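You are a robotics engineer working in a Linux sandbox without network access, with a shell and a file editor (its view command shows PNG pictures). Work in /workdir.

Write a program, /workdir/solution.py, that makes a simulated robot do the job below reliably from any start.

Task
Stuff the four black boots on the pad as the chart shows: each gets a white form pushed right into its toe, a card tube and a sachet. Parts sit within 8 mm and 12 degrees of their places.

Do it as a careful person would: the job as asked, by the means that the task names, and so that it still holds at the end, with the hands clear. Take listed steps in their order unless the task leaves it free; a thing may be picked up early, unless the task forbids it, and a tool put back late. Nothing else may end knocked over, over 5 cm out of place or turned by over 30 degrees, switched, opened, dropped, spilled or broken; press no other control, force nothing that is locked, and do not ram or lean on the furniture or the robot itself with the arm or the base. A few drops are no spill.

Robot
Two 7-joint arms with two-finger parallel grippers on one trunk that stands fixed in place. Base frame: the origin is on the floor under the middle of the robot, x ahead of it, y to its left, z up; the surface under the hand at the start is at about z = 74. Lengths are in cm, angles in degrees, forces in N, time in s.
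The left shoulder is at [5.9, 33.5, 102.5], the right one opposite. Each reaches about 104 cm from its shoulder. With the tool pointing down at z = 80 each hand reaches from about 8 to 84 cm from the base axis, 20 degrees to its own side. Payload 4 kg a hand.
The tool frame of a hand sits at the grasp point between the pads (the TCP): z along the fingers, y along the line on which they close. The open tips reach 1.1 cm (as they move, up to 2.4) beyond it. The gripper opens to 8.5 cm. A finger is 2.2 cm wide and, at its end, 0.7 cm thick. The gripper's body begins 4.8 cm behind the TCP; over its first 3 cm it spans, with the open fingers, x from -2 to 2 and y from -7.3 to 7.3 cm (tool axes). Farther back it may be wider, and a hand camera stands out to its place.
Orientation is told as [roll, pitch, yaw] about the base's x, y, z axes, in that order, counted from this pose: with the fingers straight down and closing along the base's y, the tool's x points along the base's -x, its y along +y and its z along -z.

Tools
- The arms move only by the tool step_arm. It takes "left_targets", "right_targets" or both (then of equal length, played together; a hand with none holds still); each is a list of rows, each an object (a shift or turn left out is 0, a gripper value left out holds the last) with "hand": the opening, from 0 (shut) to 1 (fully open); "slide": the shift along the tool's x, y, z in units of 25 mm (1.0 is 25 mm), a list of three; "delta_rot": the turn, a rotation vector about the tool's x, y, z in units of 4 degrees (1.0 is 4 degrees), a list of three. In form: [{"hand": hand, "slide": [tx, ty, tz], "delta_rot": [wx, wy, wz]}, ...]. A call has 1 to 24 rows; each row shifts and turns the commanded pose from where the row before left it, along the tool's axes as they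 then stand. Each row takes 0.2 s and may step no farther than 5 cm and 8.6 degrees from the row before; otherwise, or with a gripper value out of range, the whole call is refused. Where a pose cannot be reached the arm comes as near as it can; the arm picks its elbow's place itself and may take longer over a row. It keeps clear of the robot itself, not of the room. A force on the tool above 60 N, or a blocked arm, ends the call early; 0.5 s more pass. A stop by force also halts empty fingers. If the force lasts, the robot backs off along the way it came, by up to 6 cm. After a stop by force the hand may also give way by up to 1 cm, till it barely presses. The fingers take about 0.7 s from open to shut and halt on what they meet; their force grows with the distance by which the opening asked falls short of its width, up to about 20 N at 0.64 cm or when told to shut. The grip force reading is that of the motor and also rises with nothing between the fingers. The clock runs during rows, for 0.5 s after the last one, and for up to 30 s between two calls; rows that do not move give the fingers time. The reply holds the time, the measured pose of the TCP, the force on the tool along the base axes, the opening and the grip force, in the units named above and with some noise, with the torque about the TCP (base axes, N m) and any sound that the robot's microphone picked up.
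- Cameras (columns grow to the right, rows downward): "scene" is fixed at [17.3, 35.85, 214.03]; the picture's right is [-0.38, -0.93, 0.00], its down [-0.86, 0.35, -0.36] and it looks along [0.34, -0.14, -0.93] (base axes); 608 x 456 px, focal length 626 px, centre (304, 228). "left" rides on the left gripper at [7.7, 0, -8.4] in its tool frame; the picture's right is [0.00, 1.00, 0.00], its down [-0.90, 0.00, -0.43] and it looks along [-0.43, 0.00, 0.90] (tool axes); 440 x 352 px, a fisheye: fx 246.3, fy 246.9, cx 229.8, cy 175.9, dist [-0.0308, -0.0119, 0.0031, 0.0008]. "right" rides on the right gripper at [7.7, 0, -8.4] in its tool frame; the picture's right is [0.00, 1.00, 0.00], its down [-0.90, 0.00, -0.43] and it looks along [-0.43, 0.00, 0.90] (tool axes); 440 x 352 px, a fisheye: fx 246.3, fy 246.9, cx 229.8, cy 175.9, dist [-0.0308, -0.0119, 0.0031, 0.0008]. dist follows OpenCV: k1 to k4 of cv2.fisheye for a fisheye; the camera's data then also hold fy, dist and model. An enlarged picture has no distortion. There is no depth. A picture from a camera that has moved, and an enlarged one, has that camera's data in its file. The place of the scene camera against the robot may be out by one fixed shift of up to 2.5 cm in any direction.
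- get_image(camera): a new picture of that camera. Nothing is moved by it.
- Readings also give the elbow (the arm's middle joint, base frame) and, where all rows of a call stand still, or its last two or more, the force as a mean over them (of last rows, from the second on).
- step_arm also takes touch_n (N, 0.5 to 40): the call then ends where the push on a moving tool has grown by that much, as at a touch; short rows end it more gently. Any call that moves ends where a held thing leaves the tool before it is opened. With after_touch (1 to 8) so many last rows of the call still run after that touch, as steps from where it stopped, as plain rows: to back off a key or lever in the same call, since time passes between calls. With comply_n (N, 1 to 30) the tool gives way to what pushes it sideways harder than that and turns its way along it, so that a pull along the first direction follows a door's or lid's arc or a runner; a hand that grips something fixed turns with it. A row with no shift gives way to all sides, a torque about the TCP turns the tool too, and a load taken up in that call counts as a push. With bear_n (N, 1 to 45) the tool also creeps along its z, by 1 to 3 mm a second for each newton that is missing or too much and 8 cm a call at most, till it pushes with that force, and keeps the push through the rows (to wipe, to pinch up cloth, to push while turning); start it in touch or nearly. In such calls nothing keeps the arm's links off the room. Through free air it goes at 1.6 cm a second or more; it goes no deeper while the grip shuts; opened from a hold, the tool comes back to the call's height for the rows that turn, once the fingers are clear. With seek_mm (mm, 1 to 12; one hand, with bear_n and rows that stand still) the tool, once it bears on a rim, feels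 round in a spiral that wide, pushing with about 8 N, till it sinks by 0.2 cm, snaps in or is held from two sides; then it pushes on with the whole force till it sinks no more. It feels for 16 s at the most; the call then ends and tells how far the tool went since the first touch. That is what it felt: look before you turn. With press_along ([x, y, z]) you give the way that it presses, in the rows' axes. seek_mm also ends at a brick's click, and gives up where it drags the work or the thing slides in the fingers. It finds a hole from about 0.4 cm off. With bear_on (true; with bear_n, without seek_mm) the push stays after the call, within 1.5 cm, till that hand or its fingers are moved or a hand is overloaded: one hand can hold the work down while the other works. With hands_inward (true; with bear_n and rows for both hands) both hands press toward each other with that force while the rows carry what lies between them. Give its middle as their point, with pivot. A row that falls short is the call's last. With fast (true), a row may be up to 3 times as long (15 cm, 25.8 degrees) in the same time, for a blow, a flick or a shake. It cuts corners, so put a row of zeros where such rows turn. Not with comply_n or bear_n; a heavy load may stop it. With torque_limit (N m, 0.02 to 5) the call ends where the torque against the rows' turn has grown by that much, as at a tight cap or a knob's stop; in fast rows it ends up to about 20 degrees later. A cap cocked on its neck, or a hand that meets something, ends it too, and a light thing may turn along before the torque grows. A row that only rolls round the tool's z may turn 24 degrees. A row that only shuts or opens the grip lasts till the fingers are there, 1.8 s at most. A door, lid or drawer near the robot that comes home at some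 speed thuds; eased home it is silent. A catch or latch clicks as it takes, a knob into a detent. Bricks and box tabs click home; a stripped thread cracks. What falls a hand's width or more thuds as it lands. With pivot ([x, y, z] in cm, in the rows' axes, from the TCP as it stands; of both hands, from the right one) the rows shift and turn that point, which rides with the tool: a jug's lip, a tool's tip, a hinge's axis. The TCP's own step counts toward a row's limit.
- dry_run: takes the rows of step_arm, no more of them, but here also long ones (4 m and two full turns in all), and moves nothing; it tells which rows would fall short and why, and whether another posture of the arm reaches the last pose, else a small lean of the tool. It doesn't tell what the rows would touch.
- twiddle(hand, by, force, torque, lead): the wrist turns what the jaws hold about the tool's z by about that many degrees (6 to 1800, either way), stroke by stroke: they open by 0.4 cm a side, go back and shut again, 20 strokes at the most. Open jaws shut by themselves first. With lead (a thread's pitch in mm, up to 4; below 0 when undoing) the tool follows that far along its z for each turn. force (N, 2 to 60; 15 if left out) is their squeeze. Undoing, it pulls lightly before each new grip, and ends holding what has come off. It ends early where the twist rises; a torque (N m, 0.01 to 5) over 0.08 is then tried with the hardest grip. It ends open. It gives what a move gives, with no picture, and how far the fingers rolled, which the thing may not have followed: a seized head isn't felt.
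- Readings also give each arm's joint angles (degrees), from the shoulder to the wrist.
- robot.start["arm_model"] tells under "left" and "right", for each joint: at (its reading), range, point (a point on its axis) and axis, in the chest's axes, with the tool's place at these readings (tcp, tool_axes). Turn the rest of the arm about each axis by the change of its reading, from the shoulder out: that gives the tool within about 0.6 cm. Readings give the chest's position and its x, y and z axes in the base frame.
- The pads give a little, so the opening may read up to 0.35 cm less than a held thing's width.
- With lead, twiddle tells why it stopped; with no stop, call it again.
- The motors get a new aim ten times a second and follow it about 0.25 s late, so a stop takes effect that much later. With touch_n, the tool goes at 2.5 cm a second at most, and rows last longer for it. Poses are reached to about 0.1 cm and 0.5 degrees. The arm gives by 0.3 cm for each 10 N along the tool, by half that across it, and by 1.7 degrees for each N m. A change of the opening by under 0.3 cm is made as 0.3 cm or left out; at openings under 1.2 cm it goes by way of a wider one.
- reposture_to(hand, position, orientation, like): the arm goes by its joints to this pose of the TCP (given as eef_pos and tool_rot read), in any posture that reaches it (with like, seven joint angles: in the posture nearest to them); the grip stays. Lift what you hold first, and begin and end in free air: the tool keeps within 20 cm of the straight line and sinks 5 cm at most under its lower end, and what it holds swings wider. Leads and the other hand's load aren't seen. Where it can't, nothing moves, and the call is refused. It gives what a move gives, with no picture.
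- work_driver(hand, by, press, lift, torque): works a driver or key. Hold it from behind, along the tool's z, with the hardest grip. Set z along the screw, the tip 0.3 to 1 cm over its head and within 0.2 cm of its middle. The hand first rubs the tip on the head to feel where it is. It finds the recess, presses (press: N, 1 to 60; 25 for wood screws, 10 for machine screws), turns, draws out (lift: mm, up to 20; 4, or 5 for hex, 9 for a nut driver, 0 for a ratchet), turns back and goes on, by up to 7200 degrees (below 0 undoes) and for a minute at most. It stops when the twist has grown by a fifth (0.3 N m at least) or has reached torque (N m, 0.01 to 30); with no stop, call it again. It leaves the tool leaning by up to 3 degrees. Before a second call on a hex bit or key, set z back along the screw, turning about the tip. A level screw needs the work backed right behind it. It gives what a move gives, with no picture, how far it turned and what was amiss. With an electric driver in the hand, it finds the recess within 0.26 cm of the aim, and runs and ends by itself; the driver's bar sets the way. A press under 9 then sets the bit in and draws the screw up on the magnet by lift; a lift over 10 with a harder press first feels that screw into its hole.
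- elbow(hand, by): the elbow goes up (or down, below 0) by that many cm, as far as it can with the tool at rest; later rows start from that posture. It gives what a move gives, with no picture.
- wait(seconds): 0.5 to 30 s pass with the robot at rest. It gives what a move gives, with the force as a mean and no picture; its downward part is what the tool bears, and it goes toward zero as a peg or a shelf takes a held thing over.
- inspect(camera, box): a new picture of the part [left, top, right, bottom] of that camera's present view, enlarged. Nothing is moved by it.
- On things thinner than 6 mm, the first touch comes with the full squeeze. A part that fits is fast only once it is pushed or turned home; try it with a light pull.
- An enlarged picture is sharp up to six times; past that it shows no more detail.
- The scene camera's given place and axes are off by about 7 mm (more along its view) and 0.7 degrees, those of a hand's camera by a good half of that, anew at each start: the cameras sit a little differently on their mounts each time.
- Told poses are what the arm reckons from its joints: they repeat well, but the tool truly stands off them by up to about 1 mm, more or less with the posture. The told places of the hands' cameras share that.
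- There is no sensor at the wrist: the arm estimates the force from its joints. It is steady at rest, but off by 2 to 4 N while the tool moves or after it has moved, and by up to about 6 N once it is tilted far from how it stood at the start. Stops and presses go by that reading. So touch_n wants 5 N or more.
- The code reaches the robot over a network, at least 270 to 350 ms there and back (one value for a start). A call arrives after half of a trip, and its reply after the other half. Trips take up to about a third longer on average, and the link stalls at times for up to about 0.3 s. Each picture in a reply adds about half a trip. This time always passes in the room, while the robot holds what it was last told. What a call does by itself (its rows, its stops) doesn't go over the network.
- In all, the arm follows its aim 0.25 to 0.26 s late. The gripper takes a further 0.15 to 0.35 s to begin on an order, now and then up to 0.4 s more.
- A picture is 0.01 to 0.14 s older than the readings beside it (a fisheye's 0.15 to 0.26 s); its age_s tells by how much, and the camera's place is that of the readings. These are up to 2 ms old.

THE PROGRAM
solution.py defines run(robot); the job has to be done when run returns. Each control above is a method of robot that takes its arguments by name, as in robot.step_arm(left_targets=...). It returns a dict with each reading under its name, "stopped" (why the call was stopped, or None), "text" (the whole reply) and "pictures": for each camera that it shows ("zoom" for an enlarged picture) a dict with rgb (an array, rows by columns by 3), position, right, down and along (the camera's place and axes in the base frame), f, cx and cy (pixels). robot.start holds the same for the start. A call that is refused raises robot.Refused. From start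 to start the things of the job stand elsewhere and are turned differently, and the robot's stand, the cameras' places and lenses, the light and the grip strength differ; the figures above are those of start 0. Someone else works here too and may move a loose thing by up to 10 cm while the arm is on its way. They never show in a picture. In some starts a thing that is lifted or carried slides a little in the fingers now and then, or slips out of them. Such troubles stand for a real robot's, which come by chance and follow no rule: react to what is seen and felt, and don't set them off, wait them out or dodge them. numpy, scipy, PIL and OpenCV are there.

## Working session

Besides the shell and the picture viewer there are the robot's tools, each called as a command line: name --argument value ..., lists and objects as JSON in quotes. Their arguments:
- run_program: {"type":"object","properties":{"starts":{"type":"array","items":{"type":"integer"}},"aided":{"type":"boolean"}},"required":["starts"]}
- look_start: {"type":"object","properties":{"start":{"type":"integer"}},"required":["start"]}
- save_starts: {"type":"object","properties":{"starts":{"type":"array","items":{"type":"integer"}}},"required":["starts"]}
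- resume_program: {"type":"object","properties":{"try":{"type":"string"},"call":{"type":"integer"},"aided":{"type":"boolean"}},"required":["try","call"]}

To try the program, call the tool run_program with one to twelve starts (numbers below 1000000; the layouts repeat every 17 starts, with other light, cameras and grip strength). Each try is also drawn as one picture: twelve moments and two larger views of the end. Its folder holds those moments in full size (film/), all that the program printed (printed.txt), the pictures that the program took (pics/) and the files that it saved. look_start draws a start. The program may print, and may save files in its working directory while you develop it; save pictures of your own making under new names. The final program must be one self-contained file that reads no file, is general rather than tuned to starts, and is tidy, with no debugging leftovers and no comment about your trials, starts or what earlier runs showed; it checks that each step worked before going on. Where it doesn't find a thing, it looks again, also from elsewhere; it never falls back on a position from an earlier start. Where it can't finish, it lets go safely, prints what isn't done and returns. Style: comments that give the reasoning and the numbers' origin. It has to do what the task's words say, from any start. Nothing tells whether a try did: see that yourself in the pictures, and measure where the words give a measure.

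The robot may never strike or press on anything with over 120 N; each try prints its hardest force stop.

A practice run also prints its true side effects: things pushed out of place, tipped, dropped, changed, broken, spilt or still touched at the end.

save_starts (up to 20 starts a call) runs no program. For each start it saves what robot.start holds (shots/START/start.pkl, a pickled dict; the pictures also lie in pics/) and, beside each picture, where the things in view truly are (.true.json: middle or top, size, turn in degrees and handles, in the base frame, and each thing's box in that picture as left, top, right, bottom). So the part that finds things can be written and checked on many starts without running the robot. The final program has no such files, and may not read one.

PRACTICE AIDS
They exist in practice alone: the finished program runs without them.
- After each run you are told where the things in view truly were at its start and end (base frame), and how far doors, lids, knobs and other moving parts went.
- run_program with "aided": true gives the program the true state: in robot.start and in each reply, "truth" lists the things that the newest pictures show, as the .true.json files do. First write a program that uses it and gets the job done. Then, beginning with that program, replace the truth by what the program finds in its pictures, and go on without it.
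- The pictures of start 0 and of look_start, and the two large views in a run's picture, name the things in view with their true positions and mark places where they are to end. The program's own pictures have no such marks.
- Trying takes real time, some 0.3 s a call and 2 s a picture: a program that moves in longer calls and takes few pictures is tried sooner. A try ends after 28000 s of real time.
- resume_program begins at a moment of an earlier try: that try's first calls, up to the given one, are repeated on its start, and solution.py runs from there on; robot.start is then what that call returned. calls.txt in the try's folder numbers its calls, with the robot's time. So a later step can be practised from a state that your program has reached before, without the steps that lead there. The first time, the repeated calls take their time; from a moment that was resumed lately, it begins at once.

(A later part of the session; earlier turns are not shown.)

```bash
cd /workdir && cat src/f_things.py src/g_grips.py
```

```text
# ---------------------------------------------------------------- the things

def turned(rest, yaws):
    return [spin(yaw * Z) @ rest for yaw in yaws]


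def resting(height, roll=0, pitch=0):
    return shift(z=TABLE + height) @ spin(pitch * Y) @ spin(roll * X)


class Thing:
    """Something on the table. Its class tells how it looks and lies, and how much room it takes."""
    shape = colour = None
    standing, fallen = [], []  # attitudes: the usual ones, and groups of those in which it may land if dropped
    wobble = 0  # degrees by which it may lie off a fallen attitude
    middle, hull, apart = (0, 0, 0), None, 0  # points in its own frame; two finds nearer than apart are one thing
    hint, sure = 0.5, 0.5  # the search score worth a fit, and the match that settles it: above those of false finds

    def __init__(self, M):
        self.pose, self.score = M, 0
        self.grip = self.in_hand = self.taken_at = None

    @property
    def name(self):
        return type(self).__name__.lower()

    @property
    def centre(self):
        return put(self.pose, self.middle)

    @property
    def upright(self):
        return self.pose[2, 2] > 0.97

    def columns(self):
        points = put(self.pose, self.hull)
        return np.c_[points[:, :2], np.full(len(points), 0.4), points[:, 2]]

    def refit(self, views, spread=1.0, lenience=1.0):
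        """Follow the thing to where the views show it. False if they do not show it nearby."""
        turn = 0 if self.upright and len(self.standing) == 1 else 6 * spread
        tilt = 0 if self.upright or len(views) < 2 else self.wobble  # one view tells no depth
        M, self.score = fit(self.shape, views, self.pose, (spread, spread, tilt / 20, tilt, tilt, turn), shift(*self.centre))
        if shown := self.score >= lenience * self.sure:
            self.pose = M
        return shown


class Form(Thing):
    shape, colour = staticmethod(form_outline), staticmethod(pulp_colour)
    standing = turned(resting(0), range(-45, 46, 15))
    # On its feet, on its back or on either side. It is much alike from both ends, so each way round is a group.
    fallen = [turned(rest, range(yaw, yaw + 180, 15)) for yaw in (-90, 90)
              for rest in (resting(0), resting(5.4, 180, 23), resting(4.5, 132, 16), resting(4.5, -132, 16))]
    wobble, middle, hull, apart = 5, (0, 0, 3), FORM[::4, ::5].reshape(-1, 3), 6
    hint, sure = 0.33, 0.36


class Tube(Thing):
    shape = staticmethod(tube_outline)
    standing = [resting(0)]
    fallen = [standing, turned(resting(TUBE_OUT, 0, 90) @ shift(z=-8), range(0, 180, 12))]
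    middle, apart = (0, 0, 8), 5
    hull = np.array([(2.6 * cos(a), 2.6 * sin(a), z) for a in range(0, 360, 30) for z in (0, 4, 8, 12, 16)])
    hint = 0.4

    def columns(self):
        return np.insert(put(self.pose, [TUBE_LONG * Z]), 2, 2.9, 1) if self.upright else super().columns()

    def alike(self):
        """The poses that are the same as its own."""
        return [self.pose @ end @ spin(yaw * Z) for end in (np.eye(4), shift(z=TUBE_LONG) @ spin(180 * X)) for yaw in YAWS]


class Sachet(Thing):
    shape = staticmethod(sachet_outline)
    # The height of its middle, roll and pitch: flat on the table or the rack; propped against the rack; upright in a
    # slot or on the rack; aslant in a slot; on a long edge, on the table or the rack.
    fallen = [turned(resting(height, roll, pitch) @ shift(z=-2.6), range(0, 360 if (roll + pitch) % 90 else 180, 15))
              for height, roll, pitch in ((0.4, 90, 0), (2.6, 90, 0), (1.8, 55, 0), (2.9, 0, 0), (4.8, 0, 0),
                                          (3.6, 0, 30), (3.4, 0, 60), (2.1, 0, 90), (4.2, 0, 90))]
    wobble, middle, apart = 12, (0, 0, 2.6), 2.5
    hull = np.array(list(itertools.product((-1.8, -0.6, 0.6, 1.8), [0], (0.2, 2.6, 5.2))))
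    hint, sure = 0.44, 0.55

    def alike(self):
        return [self.pose @ end @ spin(yaw * Z) for end in (np.eye(4), shift(z=5.2) @ spin(180 * X)) for yaw in (0, 180)]


class Rack(Thing):
    shape = staticmethod(rack_outline)
    standing = turned(resting(0), range(0, 180, 12))
    fallen = [standing]
    middle, apart = (0, 0, 2), 8
    hull = np.array(list(itertools.product(np.linspace(-6.8, 6.8, 9), np.linspace(-4.3, 4.3, 6), [2.2])))
    hint, sure = 0.6, 0.47

    def sachets(self, view):
        """The sachets in the slots: a slot with none shows dark wood."""
        pixels = view.project(put(self.pose, [[(x + d, y, 2.4) for d in (-0.8, 0, 0.8)] for x, y in SLOTS]))
        tone = view.sample(pixels).mean(1)
        filled = (tone[:, 2] - tone[:, 0] > -14) & (tone[:, 1] > 130) & view.shows(pixels).all(1)
        return [Sachet(self.pose @ shift(x, y, 0.45)) for (x, y), there in zip(SLOTS, filled) if there]


HEEL = shift(-8.33, 0, 77.85) @ spin(1.65 * Y)  # a tube's place in a boot: the insole slopes forward a little


def tongue_height(x):
    """The top of a form's tongue sinks as the form slides down from the heel into the toe."""
    return np.interp(x, (-10.2, -8.8, -6.5, -3.9), (87.7, 87.15, 86.4, 85.95))


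class Boot(Thing):
    shape = staticmethod(lambda eye: MOUTH)
    standing = turned(np.eye(4), range(-30, 31, 15))
    middle, apart = (-6.85, 0, 91), 8
    hull = np.array(list(itertools.product((-13, 0, 13), (-5, 5), (75, 85))))
    hint = 0.55

    def __init__(self, M):
        super().__init__(M)
        self.mark = self.tube = self.insole = None
        self.served, self.nudges, self.flaw = False, 0, None

    def columns(self):
        # x, radius and top of the shaft, the pull tab and the vamp
        own = np.array([(-6.6, 3.9, 90.9), (-9.3, 3.3, 91.3), (-3.9, 3.3, 91.3), (-11.5, 1.5, 91.4), (-13, 0.8, 94.1),
                        (1, 4.7, 85), (6, 5, 82), (9, 4.5, 81)])
        return np.c_[put(self.pose, own[:, :1] * X)[:, :2], own[:, 1:]]

    def sharpen(self, view):
        """Against a light ground the piping shows its outer edge, against a dark one its inner edge or both."""
        light = view.sample(view.project(put(self.pose, boot_rim(0.7, 1)[:, :1]))).mean((1, 2)) > 145
        edges = np.vstack([boot_rim(0.08, 1)[light], boot_rim(-0.09, 1)[~light], boot_rim(0.18, -1)[~light], TAB])
        self.pose = fit(lambda eye: edges, [view], self.pose, (0.3, 0.3, 0, 0, 0, 2), shift(*self.centre))[0]

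    def tongue(self, view):
        """The x of a form's rear edge in the boot: a step from dark to light along its middle. None if there is none."""
        x = np.arange(-11.5, -2.4, 0.05)
        line = np.c_[x, 0 * x, tongue_height(x)]
        tone = view.sample(view.project(put(self.pose, [line + y * Y for y in (-0.8, -0.4, 0, 0.4, 0.8)]))).mean((0, 2))
        step = tone[12:] - tone[:-12]  # 60 or more at a tongue, under 20 in an empty boot
        self.step = step.max()
        return np.average(x[6:-6], weights=np.maximum(step - 0.8 * step.max(), 0)) if step.max() > 35 else None

    def see_tube(self, view):
        """The tube whose upper end shows in the boot, or None."""
        for height in (0, 0.8):  # it may have come down on its sachet
            guess = shift(z=height) @ self.pose @ HEEL
            M, score = fit(lambda eye: TUBE_END, [view], guess, (1.6, 0.8, 0.4, 0, 0, 0), self.pose)
            self.tube_score = score
            if score > 0.68:  # 0.87 or more with a tube, up to 0.51 without
                return Tube(M)

    def has_sachet(self, zoom):
        """Deep in the tube a sachet is no brighter than the insole's print, so the empty tube's picture is kept."""
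        steps = np.linspace(-1.7, 1.7, 69)
        grid = put(self.pose @ HEEL, np.stack(np.meshgrid(steps, steps, [0]), -1)[:, :, 0])
        insole = gaussian_filter(zoom.sample(zoom.project(grid)).mean(-1), 2)
        if self.insole is None:
            self.insole = insole
        # The two correlate by 0.86 or more while the tube is empty, and by 0.77 at most with a sachet in it.
        self.same = cv2.matchTemplate(self.insole, insole[8:-8, 8:-8], cv2.TM_CCOEFF_NORMED).max()
        return self.same < (0.87 if self.served else 0.8)

    def sachet_lean(self, zoom):
        """How far the sachet's top is from the tube's axis, as a vector, if it leans by over 8 degrees; else None.

        Its top seam is then a sharp step from light to dark (22 or more; the print gives 16), well off the axis.
        """
        along, across = np.meshgrid(np.linspace(-1.6, 1.6, 31), np.linspace(-1.8, 1.8, 73))
        seams = []
        for M in (self.tube.pose @ spin(yaw * Z) for yaw in range(0, 360, 4)):
            tone = zoom.sample(zoom.project(put(M, np.stack([along, across, 5 + 0 * along], -1))))
            tone = gaussian_filter(tone.mean(-1), (0.6, 1))
            step = np.percentile(tone[:-4] - tone[4:], 40, axis=1)
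            seams.append((step.max(), across[step.argmax() + 2, 0], M[:3, 1]))
        step, aside, way = max(seams, key=first)
        self.seam = step, aside
        return aside * way if step > 19 and aside > 0.78 else None


def spot(kind, views, middle, extent, groups=None):
    """The things of a kind that the views show within the extent round the middle, the surest first."""
    things = []
    for attitudes in groups or [kind.standing]:
        for score, M in search(kind.shape, views, attitudes, middle, extent, 0.9, kind.colour):
            thing = kind(M)
            showing = [view for view in views if view.shows(view.project(thing.centre))]
            showing.sort(key=lambda view: -unit(view.eye - thing.centre)[2])
            if score > kind.hint and showing and thing.refit(showing[:4], 1.2) and thing.centre[2] > TABLE:
                things.append(thing)
    found = []
    for thing in sorted(things, key=lambda thing: -thing.score - 0.1 * (thing.pose[2, 2] > 0.999)):  # plumb is likelier
        if all(norm(thing.centre - other.centre) > kind.apart for other in found):
            found.append(thing)
    return found


# ---------------------------------------------------------------- grips

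class Grip(NamedTuple):
    pose: np.ndarray  # of the tool in the thing's frame
    opening: float  # the gap to come with
    squeeze: float  # the gap asked for
    widths: tuple  # between which the gap reads when the thing is held
    release: float  # the gap to let go with
    dislike: float = 0  # in units of merit


def pinch(M, opening=2.6, dislike=0):
    """A firm hold on a thin wall, with the pads 2 cm over its edge; M lies 1 cm inside of that edge."""
    return Grip(M @ shift(z=-1.4), opening, 0, (0.05, 1.3), 1.6, dislike)  # a flat wall reads 0.12, a curved one 0.7


def tongue_pinch(roll, lean, side):
    """A form's tongue is part of a cylinder that slopes by 44 degrees. The fingers come from behind and aside."""
    along, out = np.array([cos(44), 0, -sin(44)]), np.array([sin(44), 0, cos(44)])
    normal, round_ = cos(roll) * out + sin(roll) * Y, cos(roll) * Y - sin(roll) * out
    middle = np.array([-7.9, 0, 9.45]) - 3.9 * out + 3.65 * normal + (lean / 90 + cos(lean)) * along
    return pose(axes_along(cos(lean) * along - sin(lean) * round_, side * normal), middle)


def wall_pinch(i, lean, side):
    """Anywhere on the form's rear edge, at its point i."""
    normal, edge = FORM_NORMALS[0, i], unit(FORM[0, i + 1] - FORM[0, i - 1])
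    inward = unit(np.cross(edge, normal) * np.sign(np.cross(edge, normal)[0]))
    return pose(axes_along(cos(lean) * inward + sin(lean) * edge, side * normal), FORM[0, i] + inward)


TONGUE_GRIPS = [pinch(tongue_pinch(*angles), dislike=0.7 * k) for k, angles in
                enumerate(((18, 30, -1), (20, 35, -1), (15, 25, -1), (20, 40, -1), (18, 30, 1), (20, 35, 1)))]
WALL_GRIPS = [pinch(wall_pinch(i, lean, side), 3.2, abs(lean) / 25)
              for i in (1, 2, 4, 7, 10, 20, 23, 26, 28, 29) for lean in range(-45, 46, 15) for side in (-1, 1)]
# A tube stands 2 cm out of a boot, so the pads go just under its end. Asking for 0.4 cm less than its width gives
# about 11 N. The steep tilts serve for a tube that lies.
TUBE_GRIPS = [Grip(shift(z=15.3) @ pointing(0, tilt) @ shift(z=-0.85), 8, 5.1, (5.18, 5.9), 6.8, abs(tilt - 20) / 15)
              for tilt in (20, 10, 30, 40, 0, 50, 58, -50, -58)]
# A sachet is taken by its faces.
FACE_GRIPS = [Grip(shift(z=4.3) @ pointing(0, tilt) @ shift(z=-1.4), 3, 0, (0.4, 1.2), 1.8, tilt / 8)
              for tilt in (0, 15, 30, 45)]
# One that lies flat is taken lightly by its edges, with the fingers aslant and their corners 1 mm over the ground.
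EDGE_GRIPS = [Grip(shift(0, 0.28, 4.5) @ pointing(90, tilt) @ spin(180 * Z) @ shift(1.1, 0, -tip_reach(4)),
                   5.4, 3.6, (3.68, 4.4), 5, abs(tilt - 50) / 10) for tilt in (50, 40, 60)]
```

```bash
cd /workdir && sed -n 1,270p src/h_job.py
```

```text
# ---------------------------------------------------------------- the job

def form_in(boot, x, z, pitch):
    """The form's pose with its rear lower corners at x, z in the boot's frame, nose down by pitch."""
    return boot.pose @ shift(x, 0, z) @ spin(pitch * Y) @ shift(3.3, 0, -0.4)


# The way of a form down the shaft, for form_in: steep past the mouth, then flattening under the instep.
WAY_IN = [(-10, 104, 58), (-10, 98, 64), (-9.5, 96, 64), (-8.6, 94, 64), (-7.7, 92, 64), (-7.3, 90, 64), (-7.0, 88.6, 63),
          (-6.5, 86.9, 56), (-5.9, 85, 44), (-5, 83, 32), (-4.3, 82, 26)]
HOME = -4.55  # the tongue's edge is at -3.75 when the form's tip is hard against the toe; 8 mm less will do


def up(height, M):
    return shift(z=height) @ M


class Job:
    def __init__(self, robot):
        self.arms = self.left, self.right = Arm(robot, "left"), Arm(robot, "right")
        self.working = self.left
        self.views = {}  # each arm's first look round
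        self.boots, self.loose, self.pad = [], [], None
        self.wall = 90  # the x of the wall behind the table, until the pad tells more
        self.sought = None  # the loose thing that is being fetched
        self.tried = []
        self.mishaps = Trouble, robot.Refused

    # ------------------------------------------------------------ getting about

    def columns(self, but=None):
        """Everything that is known to stand on the table."""
        things = self.boots + [boot.tube for boot in self.boots if boot.tube] + self.loose
        # The chart leans back from 22 cm behind the pad's middle, 26 cm high.
        chart = [] if self.pad is None else [(*put(self.pad, (24 + d, y, 0))[:2], 3, 80 + 1.73 * d)
                                             for y in range(-20, 21, 5) for d in (0, 4, 8, 12)]
        return np.vstack([thing.columns() for thing in things if thing is not but] + [np.reshape(chart, (-1, 4))])

    def merit(self, arm, poses, gap, room, margin):
        """Above 0 if the arm reaches the poses with the hand this far from the room's columns; at best 6."""
        slack = arm.slack(poses).min()
        if slack < -3:
            return slack - 50
        return min(slack, 6) + 10 * min(0, clearance(poses, hand_points(gap), room, self.wall) - margin)

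    def dislike(self, arm, grip):
        """A grip that has been tried in this step did not get it done, so another comes first."""
        return grip.dislike + 1.5 * self.tried.count((arm, id(grip)))

    def use(self, arm):
        """One arm works at a time; the other waits out at its own side."""
        if arm is not self.working:
            self.working.park()
        self.working = arm
        return arm

    def look_from(self, stations):
        """A view from the first of the stations (arm, the tool's pose) that can be reached, or None."""
        room = self.columns()
        clear = ((arm, M) for arm, M in stations if self.merit(arm, [M], OPEN, room, 2.5) > 0)
        for arm, M in itertools.islice(clear, 3):
            if way := self.use(arm).finds_way(M, OPEN):
                require(arm.follow(way, OPEN), "the arm was stopped")
                return arm.look()

    def nearest_arms(self, target):
        return sorted(self.arms, key=lambda arm: (norm(target - arm.shoulder) > 75, arm is not self.working))

    def look_at(self, target, distance, arms=None):
        """A view from about that far above the target, or from as near to there as an arm gets."""
        def above(arm, more, tilt, turn):
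            x, y, _ = target - arm.shoulder
            M = pointing(np.degrees(np.arctan2(y, x)) + turn, tilt)
            return arm, shift(*target + (distance + more) * Z - (M @ CAMERA)[:3, 3]) @ M

        arms = arms or self.nearest_arms(target)
        # With the tool tilted by 25.5 degrees the camera looks straight down.
        ways = itertools.product(arms, (0, 4, 8), (25.5, 35, 45, 15), (0, 30, -30, 60, -60, 90, -90))
        view = self.look_from(above(*way) for way in ways) or self.look_from(
            (arm, arm.within_reach(above(arm, more, 40, 0)[1], 2)) for more in (8, 14) for arm in arms)
        require(view, f"no arm gets a view of {np.round(target)}")
        return view

    def look_aslant(self, target, distance, azimuth):
        """A view of the target toward about that azimuth, 25 to 35 degrees from straight down, or None."""
        def toward(arm, more, tilt, turn):
            M = pointing(azimuth + turn + 180 * (tilt < 25), tilt)
            return arm, shift(*target - put(M @ CAMERA, (distance + more) * Z)) @ M

        ways = itertools.product(self.nearest_arms(target), (0, 5), (60, -10, 52, 0), (0, 25, -25))
        return self.look_from(toward(*way) for way in ways)

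    # ------------------------------------------------------------ finding things

    def survey(self, arm):
        """Six views of the arm's half of the table, turned all ways so that they also calibrate its camera."""
        self.use(arm)
        views = []
        for x, y, z, azimuth, tilt in ((48, 10, 112, -60, 15), (44, 16, 114, 0, 35), (48, 26, 112, 60, 20),
                                       (58, 14, 108, -120, 5), (46, -4, 110, 20, 40), (52, 0, 110, 100, 10)):
            y = 22 + y if arm is self.left else -8 - y
            arm.travel(arm.within_reach(shift(x, y, z) @ pointing(azimuth * arm.outward, tilt)), OPEN)
            views.append(arm.look())
        arm.calibration = calibrate(views)
        for view in views:
            view.adjust(*arm.calibration)
        return views

    def take_stock(self):
        for arm in (self.right, self.left):
            self.views[arm] = self.views.get(arm) or self.survey(arm)
        left, right = self.views[self.left], self.views[self.right]
        elsewhere = list(itertools.product((45, 60), (20, 0, 40), [91]))
        while len(boots := spot(Boot, left + right, (57, 20), (28, 45))[:4]) < 4:
            require(elsewhere, "the four boots were not found")
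            left.append(self.look_at(np.array(elsewhere.pop(0)), 25))
        self.boots = sorted(boots, key=lambda boot: -boot.pose[1, 3])
        x, y, _ = self.boots[0].pose[:3, 3] - self.boots[3].pose[:3, 3]
        self.pad = flat(*np.mean([boot.pose[:3, 3] for boot in self.boots], 0), np.degrees(np.arctan2(-x, y)))
        self.wall = self.pad[0, 3] + 44  # it stands 45 to 48 cm behind the pad's middle
        for boot in self.boots[::-1]:
            self.inspect(boot)
            boot.mark = boot.pose
        self.loose = spot(Tube, right, (65, -15), (40, 40))[:4] + spot(Rack, right, (48, -15), (25, 28))[:1]
        left += [self.look_at(put(self.pad, (x, 38, 76)), 40, [self.left]) for x in (-12, 11)]
        self.loose += spot(Form, left, put(self.pad, (2, 38, 0)), (32, 22))[:4]
        for kind in (Form, Tube):  # one that is overlooked could be knocked over
            self.known(kind, 4)
        return True

    def at_hand(self, kind):
        return [thing for thing in self.loose if type(thing) is kind]

    def known(self, kind, count=1):
        """The loose things of a kind. For too few the table is searched, first where that kind is laid out."""
        side = 1 if kind is Form else -1
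        for x, y in ((-12, 40), (14, 40), (36, 40), (-16, 10), (-16, -16), (-12, -40), (14, -40)):
            if len(self.at_hand(kind)) < count:
                self.rummage(put(self.pad, (x, side * y, 0)), kind)
        if not self.at_hand(kind):
            raise Lost(f"no {kind.__name__.lower()} was found")
        return self.at_hand(kind)

    def rummage(self, place, kind):
        """Look afresh, from above and three sides, for things of a kind within 16 cm of a place, however they lie."""
        target = np.r_[place[:2], 77]
        self.use(min(self.arms, key=lambda arm: norm(target - arm.shoulder)))
        views = [self.look_at(target, 32)] + [self.look_aslant(target, 30, azimuth) for azimuth in (-100, 0, 100)]
        views = [view for view in views if view]
        for boot, i in itertools.product(self.boots, range(len(views))):
            if norm(boot.centre - views[i].eye) < norm(target - views[i].eye) - 5:
                views[i] = views[i].behind(put(boot.pose, MOUTH[:, 0]))
        # The table begins 28 cm ahead, and the work of the next places along it 57 cm from the pad's middle.
        found = [thing for thing in spot(kind, views, place, (16, 16), kind.fallen)
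                 if thing.centre[0] > 25 and abs(put(inv(self.pad), thing.centre)[1]) < 57
                 and all(norm((thing.centre - boot.centre)[:2]) > 5 for boot in self.boots)]
        self.loose = found + [old for old in self.loose if type(old) is not kind
                              or all(norm(old.centre - new.centre) > kind.apart for new in found)]
        return found

    def inspect(self, boot, arms=None):
        """Look into a boot from straight above, and note where it stands."""
        for distance in (19, 25, 22):
            view = self.look_at(put(boot.pose, (-7.3, 0, 91)), distance, arms)
            if not boot.refit([view]):
                others = [other for other in self.boots if other is not boot]
                found = [new for new in spot(Boot, [view], boot.pose[:3, 3], (12, 12))
                         if all(norm(new.centre - other.centre) > 6 for other in others)]
                boot.pose = found[0].pose if found else boot.pose
            elif norm((view.eye - boot.centre)[:2]) < 2:
                boot.sharpen(view)
                return view
        raise Trouble("the boot was not seen from above")

    # ------------------------------------------------------------ taking and carrying

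    def plan(self, things, grips, goals, rises, margin):
        """The best arm, thing and grip to bring a thing to one of the goals (dislike, pose), and the tool's pose there.

        The hand has to get straight up by the rises at either end, and to pass the thing's neighbours by the margin.
        The thing's pose is changed to the equal one that suits the grip.
        """
        def best(arm, grip, gap, choices, rise, room, margin):
            tools = [(dislike, M, M @ grip.pose) for dislike, M in choices]
            return max([(self.merit(arm, [T, up(rise, T)], gap, room, margin) - dislike, M)
                        for dislike, M, T in tools if T[2, 2] < -0.3], key=first, default=(-99, None))

        plans = []
        for arm, grip in itertools.product(self.arms, grips):
            placing, goal = best(arm, grip, grip.release, goals, rises[1], self.columns(things[0]), 1)
            for thing in things if placing > -20 else ():
                alike = [(0, M) for M in thing.alike()]
                taking, M = best(arm, grip, grip.opening, alike, rises[0], self.columns(thing), margin)
                # Those nearest to the robot and the boots go first: they are in the way of the others.
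                liking = thing.centre[1] / 20 - thing.centre[0] / 60 + 2 * (arm is self.working) - self.dislike(arm, grip)
                plans.append((min(taking, 4) + min(placing, 5) + liking, min(taking, placing), arm, thing, M, grip, goal))
        _, least, arm, thing, M, grip, goal = max(plans, key=first, default=(0, -99) + (None,) * 5)
        if least < -8:
            raise Lost(f"no arm gets at the {things[0].name}")
        thing.pose, thing.grip = M, grip
        return self.use(arm), thing, goal @ grip.pose

    def approach(self, arm, thing, station, landmark):
        """Go to the station (a function of the grasp's pose) and look at a landmark again, since it may be moved."""
        self.sought = thing
        self.tried.append((arm, id(thing.grip)))
        goal = thing.pose @ thing.grip.pose
        require(arm.travel(station(goal), thing.grip.opening, [goal, up(8, goal)]), "the arm was stopped")
        if landmark:
            beside = inv(landmark.pose) @ thing.pose
            self.find_again(landmark, arm.look())
            thing.pose = landmark.pose @ beside
            require(arm.move(station(thing.pose @ thing.grip.pose), step=1), "the arm was stopped")

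    def find_again(self, thing, view):
        """Follow a loose thing to where the view shows it. If it is gone, it is forgotten with what stood in it."""
        # Where it is expected a weaker match will do. The second fit follows one that lay at the first one's limit.
        if not all(thing.refit([view], 1.2, 0.75) for _ in range(2)):
            self.sought = thing
            self.loose = [other for other in self.loose if norm(other.centre - thing.centre) > thing.apart]
            raise Trouble(f"the {thing.name} is not where it was")

    def take(self, arm, thing, lift):
        grip = thing.grip
        self.loose = [other for other in self.loose if other is not thing]
        require(arm.move(thing.pose @ grip.pose, step=0.6, touch_n=8), "the hand met something")
        arm.grip(grip.squeeze)
        require(grip.widths[0] < arm.gap < grip.widths[1], f"the {thing.name} is not between the fingers")
        arm.load, thing.in_hand, thing.taken_at = thing, inv(grip.pose), arm.aim
        self.carry(arm, arm.move(up(lift, arm.aim), step=1.5))

    @staticmethod
    def carry(arm, arrived):
        """Check a move made with a load."""
        thing = arm.load
        if arm.gap < thing.grip.widths[0] or "left the tool" in (arm.stopped or ""):
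            arm.load = None
            thing.pose = blend(thing.pose, arm.pose @ thing.in_hand, 0.7)  # the arm stops a little after the fall
            raise Trouble(f"the {thing.name} slipped out")
        require(arrived, "the arm was stopped")

    def check_hold(self, arm, boot, spread, noise):
        """Things slide in the plane of the pads: see how the load lies now, and that the boot is still there."""
        thing, view = arm.load, arm.look()
        expected = arm.pose @ thing.in_hand
        near, far = (fit(thing.shape, [view], expected, np.multiply(spread, k), arm.pose @ shift(z=1.2)) for k in (1, 3.5))
        M, thing.score = far if far[1] > near[1] + 0.1 else near  # so wide a search could also end on a false edge
        self.both = near[1], far[1]
        require(thing.score > 0.85 * thing.sure, f"the {thing.name} lies askew in the fingers")
        if norm(put(M, thing.hull) - put(expected, thing.hull)).max() > noise:
            thing.in_hand = inv(arm.pose) @ M
        # The load hides much of the mouth, so only a shift of the boot can be told; held steeply, a tube hides it all.
        view = view.behind(put(M, thing.hull))
        shown = min(1, view.shows(view.project(put(boot.pose, MOUTH[:, 0]))).sum() / 16)
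        B, score = fit(boot.shape, [view], boot.pose, (0.5, 0.5, 0, 0, 0, 0), boot.pose)
        self.seen = score, B[:2, 3] - boot.pose[:2, 3]
        require(shown < 0.5 or score > 0.55 * shown and norm(B[:3, 3] - boot.pose[:3, 3]) < 0.8, "the boot is not where it was")

    def recover(self):
        """After a trouble: put back what is still held, draw away, and see how things lie now."""
        arm, thing = self.working, self.sought
        if arm.load:
            back = arm.load.taken_at
            if norm(back[:2, 3] - arm.aim[:2, 3]) < 3 or arm.travel(up(6, back)):
                arm.move(back, step=0.5, touch_n=6)
            arm.let_go()
        elif arm.gap < 7:
            arm.grip(arm.gap + 1.2)
```

```bash
cd /workdir && sed -n 271,530p src/h_job.py; cat rec.py
```

```text
        arm.move(arm.aim @ shift(z=-3), up(3, arm.aim @ shift(z=-3)), step=1.5)
        if thing:
            self.rummage(thing.centre, type(thing))

    def on_mark(self, boot):
        """Whether the boot is on its mark; if not, it is put back."""
        off = inv(boot.mark) @ boot.pose
        if norm(off[:2, 3]) < 0.55 and abs(heading(off)) < 4.5:
            return True
        # By the front of its mouth a boot hangs about level, and the inner finger passes a tube.
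        grips = [pinch(shift(-0.8, 0, 91) @ pointing(azimuth, tilt), 3.4) for tilt in (0, 15, 30) for azimuth in (90, -90)]
        arm, boot.grip = max(itertools.product(self.arms, grips), key=lambda choice: self.merit(
            choice[0], [up(z, M @ choice[1].pose) for M in (boot.pose, boot.mark) for z in (0, 6)], 3.4, self.columns(boot), 1))
        goal = boot.mark @ boot.grip.pose
        require(self.use(arm).travel(up(5, boot.pose @ boot.grip.pose), 3.4, [goal]), "the arm was stopped")
        self.take(arm, boot, 0.3)
        self.carry(arm, arm.move(up(0.3, goal), goal, step=0.2, angle=1))
        arm.let_go()
        arm.move(up(5, goal), step=1)
        boot.pose = boot.mark
        return False

    # ------------------------------------------------------------ steps 1 and 2: the form

    def form_step(self, boot):
        view = self.inspect(boot, [self.left])
        if not self.on_mark(boot):
            return False
        x = boot.tongue(view)
        if x is None:
            self.bring_form(boot)
        elif x < HOME:
            self.push_form(boot, x)
        return x is not None and x >= HOME

    def bring_form(self, boot):
        arm, way = self.left, [form_in(boot, *station) for station in WAY_IN]

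        def merit(form, grip):
            M = form.pose @ grip.pose
            poses = [M @ shift(z=-back) for back in (0, 3, 6, 10)] + [up(4, M), up(11, M)]
            inside = arm.slack([F @ grip.pose for F in way[1:]]).min()
            return min(self.merit(arm, poses, 2.6, self.columns(form), 1.5), inside, 4) - self.dislike(arm, grip) - form.centre[0] / 50

        forms = self.known(Form)
        choices = [(merit(form, grip), form, grip) for form in forms if form.upright for grip in TONGUE_GRIPS]
        best, form, grip = max(choices, key=first, default=(-99, forms[0], None))
        if best < -12:
            return self.right_form(form)
        form.grip = grip
        self.approach(self.use(arm), form, lambda M: M @ shift(z=-10), form)
        self.take(arm, form, 6)
        self.carry(arm, arm.travel(arm.within_reach(way[0] @ grip.pose), then=[F @ grip.pose for F in way[1:]]))
        self.check_hold(arm, boot, (0.15, 0, 0, 0, 5, 0), 0)
        way = [F @ inv(form.in_hand) for F in way]
        self.carry(arm, arm.move(way[1], step=1.5))
        arm.move(*way[2:], step=0.5, angle=3, touch_n=8)
        self.carry(arm, put(arm.pose, form.in_hand[:3, 3])[2] < 84)  # from here on it slides down by itself
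        arm.let_go()
        arm.move(arm.aim @ shift(z=-3), up(3, arm.aim @ shift(z=-6)), step=0.8)

    def right_form(self, form):
        """Take a form that has fallen over, or lies awkwardly, by its rear edge and set it on its feet, nose first."""
        room, takes = self.columns(form), []
        for arm, grip in itertools.product(self.arms, WALL_GRIPS):
            poses = [form.pose @ grip.pose @ shift(z=-back) for back in (0, 3, 7)]
            takes.append((self.merit(arm, poses + [up(12, poses[0])], grip.opening, room, 0.8) - self.dislike(arm, grip), arm, grip))
        places = [self.pad @ shift(x, y, TABLE) for x in range(-10, 15, 4) for y in range(32, 49, 4)]
        places.sort(key=lambda M: -clearance([up(5, M)], Form.hull, room + (0, 0, 0, 99), self.wall))  # the most room aside first
        # With its tip on the table it falls back on its feet from up to 67 degrees.
        goals = [(pitch / 8, M @ shift(7.9, 0, 0.8) @ spin(yaw * Z) @ spin(pitch * Y) @ shift(-7.9, 0, -0.5))
                 for M in places[:4] for yaw in (0, -20, 20) for pitch in (10, 20, 30, 40, 50)]
        plans = []
        for taking, arm, grip in sorted(takes, key=first)[-16:]:
            for dislike, M in goals:
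                poses = [M @ grip.pose, up(8, M @ grip.pose), M @ grip.pose @ shift(z=-5)]
                placing = self.merit(arm, poses, 3.2, room, 1.5)
                plans.append((min(taking, 3) + min(placing, 3) - dislike, min(taking, placing), arm, grip, M))
        _, least, arm, form.grip, M = max(plans, key=first)
        if least < -8:
            raise Lost("no arm gets at the form")
        self.approach(self.use(arm), form, lambda M: M @ shift(z=-7), form)
        self.take(arm, form, 8)
        goal = M @ form.grip.pose
        self.carry(arm, arm.travel(up(5, goal), then=[goal]))
        arm.move(goal, step=0.5, touch_n=7)
        arm.let_go(3.2)
        arm.move(arm.aim @ shift(z=-5), step=1)
        form.pose = M
        self.rummage(form.centre, Form)

    def push_form(self, boot, x):
        """The fingers go down behind the tongue, at x, and push it forward, leaning so as to clear the mouth."""
        arm = self.working
        if x > -10.1:
            gap, start = 0, max(x - 1.5, -10.9)
            lean = max(-21, 5.3 * (start + 6.3))
            way = [(start + 0.3, 95, 0.6 * lean), (start, 91, lean), (start, tongue_height(x) - 0.9, lean)]
            way += [(a, np.interp(a, (-10.5, -6.5, -4.9), (86.8, 85.5, 85.3)), min(9, 5.3 * (a + 6.2)))
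                    for a in np.linspace(start + 0.8, -4.85, 5)]
            way += [(-5.3, 85.8, 5), (-6, 95, 3)]
        else:  # It has rocked back and sticks in the heel, 1 cm from the wall. One finger fits in and draws it free.
            gap = 2.4
            way = [(-10.6, 95, -15), (-11.3, 91, -21), (-11.45, 86.1, -21), (-10.5, 86.5, -21), (-9.5, 87.2, -18), (-9.8, 95, -10)]
        tip = shift(0, 0, tip_reach(gap))
        way = max(([boot.pose @ shift(a, 0, z) @ spin(-lean * Y) @ shift(gap / 2) @ spin(roll * Z) @ DOWN @ inv(tip)
                    for a, z, lean in way] for roll in (90, -90)), key=lambda poses: arm.slack(poses).min())
        require(arm.travel(way[0], gap, way[1:]), "the arm was stopped")
        arm.move(*way[1:3], step=0.6, touch_n=7)
        if arm.pose[2, 3] < way[2][2, 3] + 1.2:  # else the fingers have come down on something
            arm.move(*way[3:-2], step=0.4, angle=3)
            arm.move(way[-2], step=1)
        arm.move(way[-1], step=1)

    # ------------------------------------------------------------ step 3: the tube

    def tube_step(self, boot):
        boot.tube = boot.see_tube(self.inspect(boot))
        if not self.on_mark(boot):
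            return False
        if boot.tube is None:
            self.bring_tube(boot)
        elif norm((boot.tube.pose - boot.pose @ HEEL)[:2, 3]) > 0.45:
            self.shift_tube(boot)
        else:
            return True

    @staticmethod
    def heel_goals(boot):
        return [(0, boot.pose @ HEEL @ spin(yaw * Z)) for yaw in YAWS]

    def bring_tube(self, boot):
        arm, tube, place = self.plan(self.known(Tube), TUBE_GRIPS, self.heel_goals(boot), (12, 18), 0.8)
        self.approach(arm, tube, lambda M: up(5, M), tube)
        self.take(arm, tube, 4)
        aside = shift(*-6 * unit(place[:3, 0] * (1, 1, 0)))  # lets the camera see the boot's mouth past the tube
        self.carry(arm, arm.travel(arm.within_reach(aside @ up(19, place)), then=[up(18, place), place]))
        self.check_hold(arm, boot, (0.4, 0.15, 0.4, 0, 4, 0), 0.6)
        self.stand_tube(arm, boot, [18 * Z, 15 * Z])

    def shift_tube(self, boot, by_way_of=(0.2 * Z,)):
        """Lift the tube just off the insole and stand it on its place anew."""
        tube = boot.tube
        arm, _, place = self.plan([tube], TUBE_GRIPS, self.heel_goals(boot), (5, 5), 0.8)
        require(arm.travel(up(4, tube.pose @ tube.grip.pose), 7.5, [tube.pose @ tube.grip.pose]), "the arm was stopped")
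        self.take(arm, tube, 0.2)
        self.stand_tube(arm, boot, by_way_of)

    def stand_tube(self, arm, boot, by_way_of):
        """Put the held tube on the heel, after the given offsets from there."""
        held, goal = arm.aim @ arm.load.in_hand, boot.pose @ HEEL
        square = spin(np.degrees(np.cross(held[:3, 2], goal[:3, 2])))
        place = shift(*goal[:3, 3]) @ square @ shift(*-held[:3, 3]) @ arm.aim
        self.carry(arm, arm.move(*[shift(*offset) @ place for offset in by_way_of], step=1.5))
        arm.move(up(0.05, place), step=0.5, touch_n=7)
        self.carry(arm, arm.pose[2, 3] < place[2, 3] + 1.2)  # it may have slid down in the fingers by this much
        arm.let_go()
        arm.move(up(4, arm.aim), step=1.2)

    # ------------------------------------------------------------ step 4: the sachet

    def sachet_step(self, boot):
        if not self.tube_step(boot):
            return False
        zoom = self.working.zoom(put(boot.tube.pose, 4.5 * Z))
        if not boot.has_sachet(zoom):
            self.bring_sachet(boot)
        elif (aside := boot.sachet_lean(zoom)) is not None and boot.nudges < 4:
            self.right_sachet(boot, unit(aside))
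        else:
            high = boot.tube.pose[2, 3] > HEEL[2, 3] + 0.6
            boot.flaw = "its tube stands high" if high else None if aside is None else "its sachet leans"
            return True

    def right_sachet(self, boot, aside):
        """Stand up a sachet that leans on the wall: the tube is moved within its play, so that its hollow takes an edge.

        It rises all the while, which keeps the sachet's corner from sticking and draws its top up.
        """
        boot.nudges += 1
        ahead = np.cross(aside, Z) * np.sign(np.cross(aside, Z) @ boot.pose[:3, 0])
        corners = [0.15 * Z, 0.95 * ahead + 2.8 * Z, 1.15 * ahead + 0.15 * Z, 0.4 * ahead + 0.15 * Z,
                   -0.15 * ahead + 2.8 * Z, -0.35 * ahead + 0.15 * Z, 0.15 * Z]
        self.shift_tube(boot, np.vstack([np.linspace(a, b, 10) for a, b in zip(corners, corners[1:])]))

    def bring_sachet(self, boot):
        if not self.at_hand(Sachet):
            rack = self.known(Rack)[0]
            view = self.look_at(rack.centre, 26, [self.right])
            self.find_again(rack, view)
            self.loose += rack.sachets(view)
        surest = max(sachet.score for sachet in self.known(Sachet))  # those in the slots all count alike
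        sachets = [sachet for sachet in self.at_hand(Sachet) if sachet.score == surest]
        lies = abs(sachets[0].pose[2, 1]) > 0.5
        # Let go with its width along the boot and its edge at the front wall, which slopes under it, it slides
        # down in the wall's hollow and stays upright. Held by its edges it goes less deep, and may have to lean.
        top = put(boot.tube.pose, TUBE_LONG * Z)
        ways = [(1.5, lean) for lean in (0, -8, -16)] if lies else [(2.5, 0)]
        goals = [(abs((yaw + 90) % 180 - 90) / 10 - lean / 4, flat(*top, heading(boot.pose) + yaw) @ spin(lean * X) @ shift(z=-depth))
                 for yaw in YAWS for depth, lean in ways]
        arm, sachet, drop = self.plan(sachets, EDGE_GRIPS if lies else FACE_GRIPS, goals, (7, 7), 0.1)
        # On the way to its faces the camera sees only a sachet's edge, so the rack is the landmark.
        racks = [rack for rack in self.at_hand(Rack) if norm(rack.centre - sachet.centre) < 7]
        self.approach(arm, sachet, lambda M: up(6, M), sachet if lies else racks[0] if racks else None)
        self.take(arm, sachet, 6)
        self.carry(arm, arm.travel(up(5, drop), then=[drop]))
        tube = boot.see_tube(arm.look().behind(put(arm.pose @ sachet.in_hand, sachet.hull)))
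        require(tube or drop[2, 2] > -cos(20), "the tube is not where it was")  # fingers that come aslant hide it
        drop = shift(*(put((tube or boot.tube).pose, TUBE_LONG * Z) - top) * (1, 1, 0)) @ drop
        self.carry(arm, arm.move(up(4.5, drop), step=1))
        self.carry(arm, arm.move(drop, shift(*0.14 * boot.pose[:3, 0]) @ drop, step=0.4, touch_n=6))
        arm.let_go()
        boot.served = True
        arm.move(up(5, arm.aim), step=1.5)

    # ------------------------------------------------------------ the whole

    def persist(self, step, *boot):
        """A step looks, and acts on what it sees. It is repeated until the look shows that it is done."""
        troubles, self.tried = 0, []
        for _ in range(14):
            self.sought = None
            try:
                if step(*boot):
                    return True
            except self.mishaps as trouble:
                print(f"Trouble: {trouble}.")
                troubles += 1
                with contextlib.suppress(*self.mishaps):
                    self.recover()
                if troubles == 5 or isinstance(trouble, Lost):
                    break
        return False

    def run(self):
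        undone = []
        if not self.persist(self.take_stock):
            undone.append("all of it: the boots were not found")
        boots = [] if undone else list(self.boots)
        # The sachets come twice: the second round is a last look at each boot, its tube and its sachet.
        for name, step, order in (("form", self.form_step, 1), ("tube", self.tube_step, 1),
                                  ("sachet", self.sachet_step, -1), ("last check", self.sachet_step, 1)):
            for boot in boots[::order]:
                if not self.persist(step, boot):
                    undone.append(f"boot {self.boots.index(boot) + 1} from the left, from the {name} on")
                    boots.remove(boot)
        undone += [f"boot {self.boots.index(boot) + 1} from the left, {boot.flaw}" for boot in boots if boot.flaw]
        with contextlib.suppress(*self.mishaps):
            self.working.park()
        print("Not done: " + "; ".join(undone) + "." if undone else "Done: each boot has its form, tube and sachet.")


def run(robot):
    Job(robot).run()
"""dev only: wraps the robot, keeps every picture with its truth and readings, logs to log.txt"""
import pickle, numpy as np, traceback, time, sys
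class Rec:
    def __init__(s,robot):
        s._r=robot; s.start=robot.start; s.Refused=robot.Refused; s.log=[]; s.n=0; s.tag=''; s.last=robot.start; s.truth=robot.start.get('truth'); s.f=open('log.txt','w')
    def say(s,*a): print(f'[{s.n}]',*a,file=s.f,flush=True)
    def __getattr__(s,name):
        f=getattr(s._r,name)
        def call(**kw):
            s.n+=1
            try: r=f(**kw)
            except s.Refused as e: s.say(f'{name} REFUSED {e}'); raise
            fr=sys._getframe(1); names=[]
            while fr:
                if fr.f_code.co_filename.endswith('final.py') and fr.f_code.co_name not in ('look','run','look_at','<listcomp>','move','travel','finds_way','follow','persist','look_from','look_aslant'): names.append(fr.f_code.co_name)
                fr=fr.f_back
            tag='.'.join(names[::-1][-2:]) or s.tag
            if name=='reposture_to': s.say('reposture', s.last[kw['hand']+'_joint angles'],r[kw['hand']+'_joint angles'])
            if 'left_eef_pos' in r: s.last=r
            if r.get('stopped'): s.say(f'{tag} stopped: {r["stopped"][:90]}')
            if name=='dry_run' and 'short' in r['text']: s.say(f'{tag} dry: {r["text"][:160]}')
            if 'text' in r and name!='dry_run':
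                extra=[l for l in r['text'].split('\n') if 'times; it has' not in l and not l.startswith(('t:','head pan','left_','right_','chest','left joints','right joints','taken','every row','stopped'))]
                if extra: s.say(f'{tag} said: {extra}')
            e=dict(n=s.n,name=name,tag=tag,kw={k:v for k,v in kw.items() if 'targets' not in k},read={k:v for k,v in s.last.items() if k not in('pictures','text','truth','arm_model')},truth=r.get('truth') if r.get('pictures') else None,pics=r.get('pictures'))
            if e['truth']: s.truth=e['truth']
            s.log.append(e); return r
        return call
    def dump(s,**kw): pickle.dump(dict(start=s.start,log=s.log,**kw),open('rec.pkl','wb'))
def drive(robot,fn=None):
    import final as F
    np.set_printoptions(suppress=True,precision=2,linewidth=200)
    r=Rec(robot); t=time.process_time()
    def both(*a): print(f'[{r.n}]',*a); r.say('PRINT',*a)
    F.print=both
    def near(thing):
        name={'boot':'black boot','rack':'none'}.get(thing.name,thing.name); c=F.put(thing.pose,{'boot':(0,0,84),'form':(0,0,4.9)}.get(thing.name,thing.middle))
        T=[x for x in r.truth or [] if name in x['name']]
        if not T: return ''
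        x=min(T,key=lambda x:F.norm(c-x['centre'])); return f"err {(c-x['centre'])[:2]} yaw {x['yaw']} tilt {x['tilt']}"
    def wrap(cls,name,after):
        f=getattr(cls,name)
        def g(self,*a,**k):
            out=f(self,*a,**k); after(self,out,*a); return out
        setattr(cls,name,g)
    wrap(F.Thing,'refit',lambda s,o,*a: sys._getframe(2).f_code.co_name not in('spot','inspect') and r.say('refit',s.name,f'{s.score:.2f}',s.centre,round(F.heading(s.pose),1),near(s)))
    wrap(F.Boot,'sharpen',lambda s,o,*a: r.say('boot',f'{s.score:.2f}',s.centre,round(F.heading(s.pose),1),near(s)))
    wrap(F.Boot,'tongue',lambda s,o,*a: r.say('tongue',o and round(o,2),round(s.step)))
    wrap(F.Boot,'see_tube',lambda b,o,v: r.say('tube_in',f'{b.tube_score:.2f}',o and (F.inv(b.pose@F.HEEL)@o.pose)[:3,3],o and near(o)))
    wrap(F.Boot,'sachet_lean',lambda b,o,v: r.say('sachet_lean','%.0f %.2f'%b.seam)); wrap(F.Boot,'has_sachet',lambda b,o,v: r.say('has_sachet',o,f'{b.same:.2f}'))
    wrap(F.Job,'shift_tube',lambda s,o,b,*a: r.say('SHIFTED',len(a)))
    wrap(F.Job,'on_mark',lambda s,o,b: o or r.say('PUTBACK'))
    wrap(F.Job,'check_hold',lambda s,o,arm,*a: r.say('hold',f'{arm.load.score:.2f}','%.2f/%.2f'%s.both,F.put(arm.load.in_hand,arm.load.middle),'gap',arm.gap,near(type(arm.load)(arm.pose@arm.load.in_hand)),'boot',s.seen))
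    wrap(F.Job,'take',lambda s,o,arm,th,*a: r.say('took',th.name,arm.side,'gap',arm.gap,'tilt',round(np.degrees(np.arccos(min(1,-arm.pose[2,2]))))))
    wrap(F.Job,'rummage',lambda s,o,*a: r.say('rummage',a[0],*[f'{x.name}{x.centre.round(1)}{x.score:.2f}{x.pose[2,:3]}' for x in o]))
    wrap(F.Job,'take_stock',lambda s,o: r.say('stock',*[f'{x.name}{x.centre[:2].round()}{x.score:.2f}' for x in s.boots+s.loose]))
    job=F.Job(r)
    try: fn(job,r) if fn else job.run()
    except Exception: print(traceback.format_exc()[-900:])
    finally:
        try: judge(r,F)
        except Exception: r.say(traceback.format_exc()[-600:])
        r.dump(cal={a.side:a.calibration for a in job.arms}); print('cpu',round(time.process_time()-t),'calls',r.n,'t',r.last['t'])

def judge(r,F):
    T=r.get_image(camera='scene').get('truth')
    if not T: return
    B0=[t for t in r.start['truth'] if 'black boot' in t['name']]
    for b,b0 in zip([t for t in T if 'black boot' in t['name']],B0):
        B=F.flat(*b['centre'][:2],0,b['yaw']); out=f"JUDGE boot {F.norm(np.subtract(b['centre'],b0['centre'])):.1f} {b['yaw']-b0['yaw']:.0f}"
        for name,at in (('form',(3.9,0,81.4)),('tube',(-8,0,85.85)),('sachet',(-8,0,80.4))):
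            c=[(F.put(F.inv(B),t['centre'])-at,t) for t in T if name in t['name']]; d,t=min(c,key=lambda x:F.norm(x[0]))
            out+=f" | {name} "+(f"{d.round(1)} t{t['tilt']}" if F.norm(d)<6 else '-')
        r.say(out)

def resumed(robot,run,fn):
    """dev: continue from a moment of an earlier run, with its calibration; the boots come from the truth"""
    import ds,final as F
    R=ds.load(run)
    class P:
        def __getattr__(s,n): return getattr(robot,n)
    p=P(); p.start={**R['start'],**{k:v for k,v in robot.start.items() if k!='truth'}}
    if 'left_eef_pos' not in robot.start: p.start.update(robot.wait(seconds=0.5)); p.start['truth']=R['start']['truth']
    def go(job,r):
        for a in job.arms: a.calibration=R['cal'][a.side]
        job.boots=[F.Boot(F.flat(*t['centre'][:2],0,t['yaw'])) for t in R['start']['truth'] if 'black boot' in t['name']]
        x,y,_=job.boots[0].pose[:3,3]-job.boots[3].pose[:3,3]
        job.pad=F.flat(*np.mean([b.pose[:3,3] for b in job.boots],0),np.degrees(np.arctan2(-x,y)))
        for b in job.boots: b.mark=b.pose
        job.working=min(job.arms,key=lambda a:abs(a.pose[1,3]))
        fn(job,r)
    drive(p,go)
```

```bash
cd /workdir && cp -r src src_old44 && cp final.py final44.py && awk 'length>120{print FILENAME": "FNR": "length}' src/*.py; python -m pyflakes final.py 2>&1 | head; python -m pycodestyle --version 2>&1 | head -1
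```

```text
src/b_arm.py: 164: 121
src/b_arm.py: 182: 124
src/d_view.py: 53: 122
src/e_shapes.py: 49: 123
src/e_shapes.py: 106: 136
src/e_shapes.py: 115: 123
src/f_things.py: 45: 125
src/f_things.py: 74: 123
src/f_things.py: 89: 121
src/f_things.py: 141: 121
src/h_job.py: 11: 122
src/h_job.py: 197: 122
src/h_job.py: 198: 122
src/h_job.py: 248: 123
src/h_job.py: 259: 128
src/h_job.py: 281: 123
src/h_job.py: 283: 128
src/h_job.py: 313: 135
src/h_job.py: 337: 133
src/h_job.py: 339: 130
src/h_job.py: 374: 131
src/h_job.py: 446: 121
src/h_job.py: 469: 134
python3.13: No module named pyflakes
python3.13: No module named pycodestyle
```

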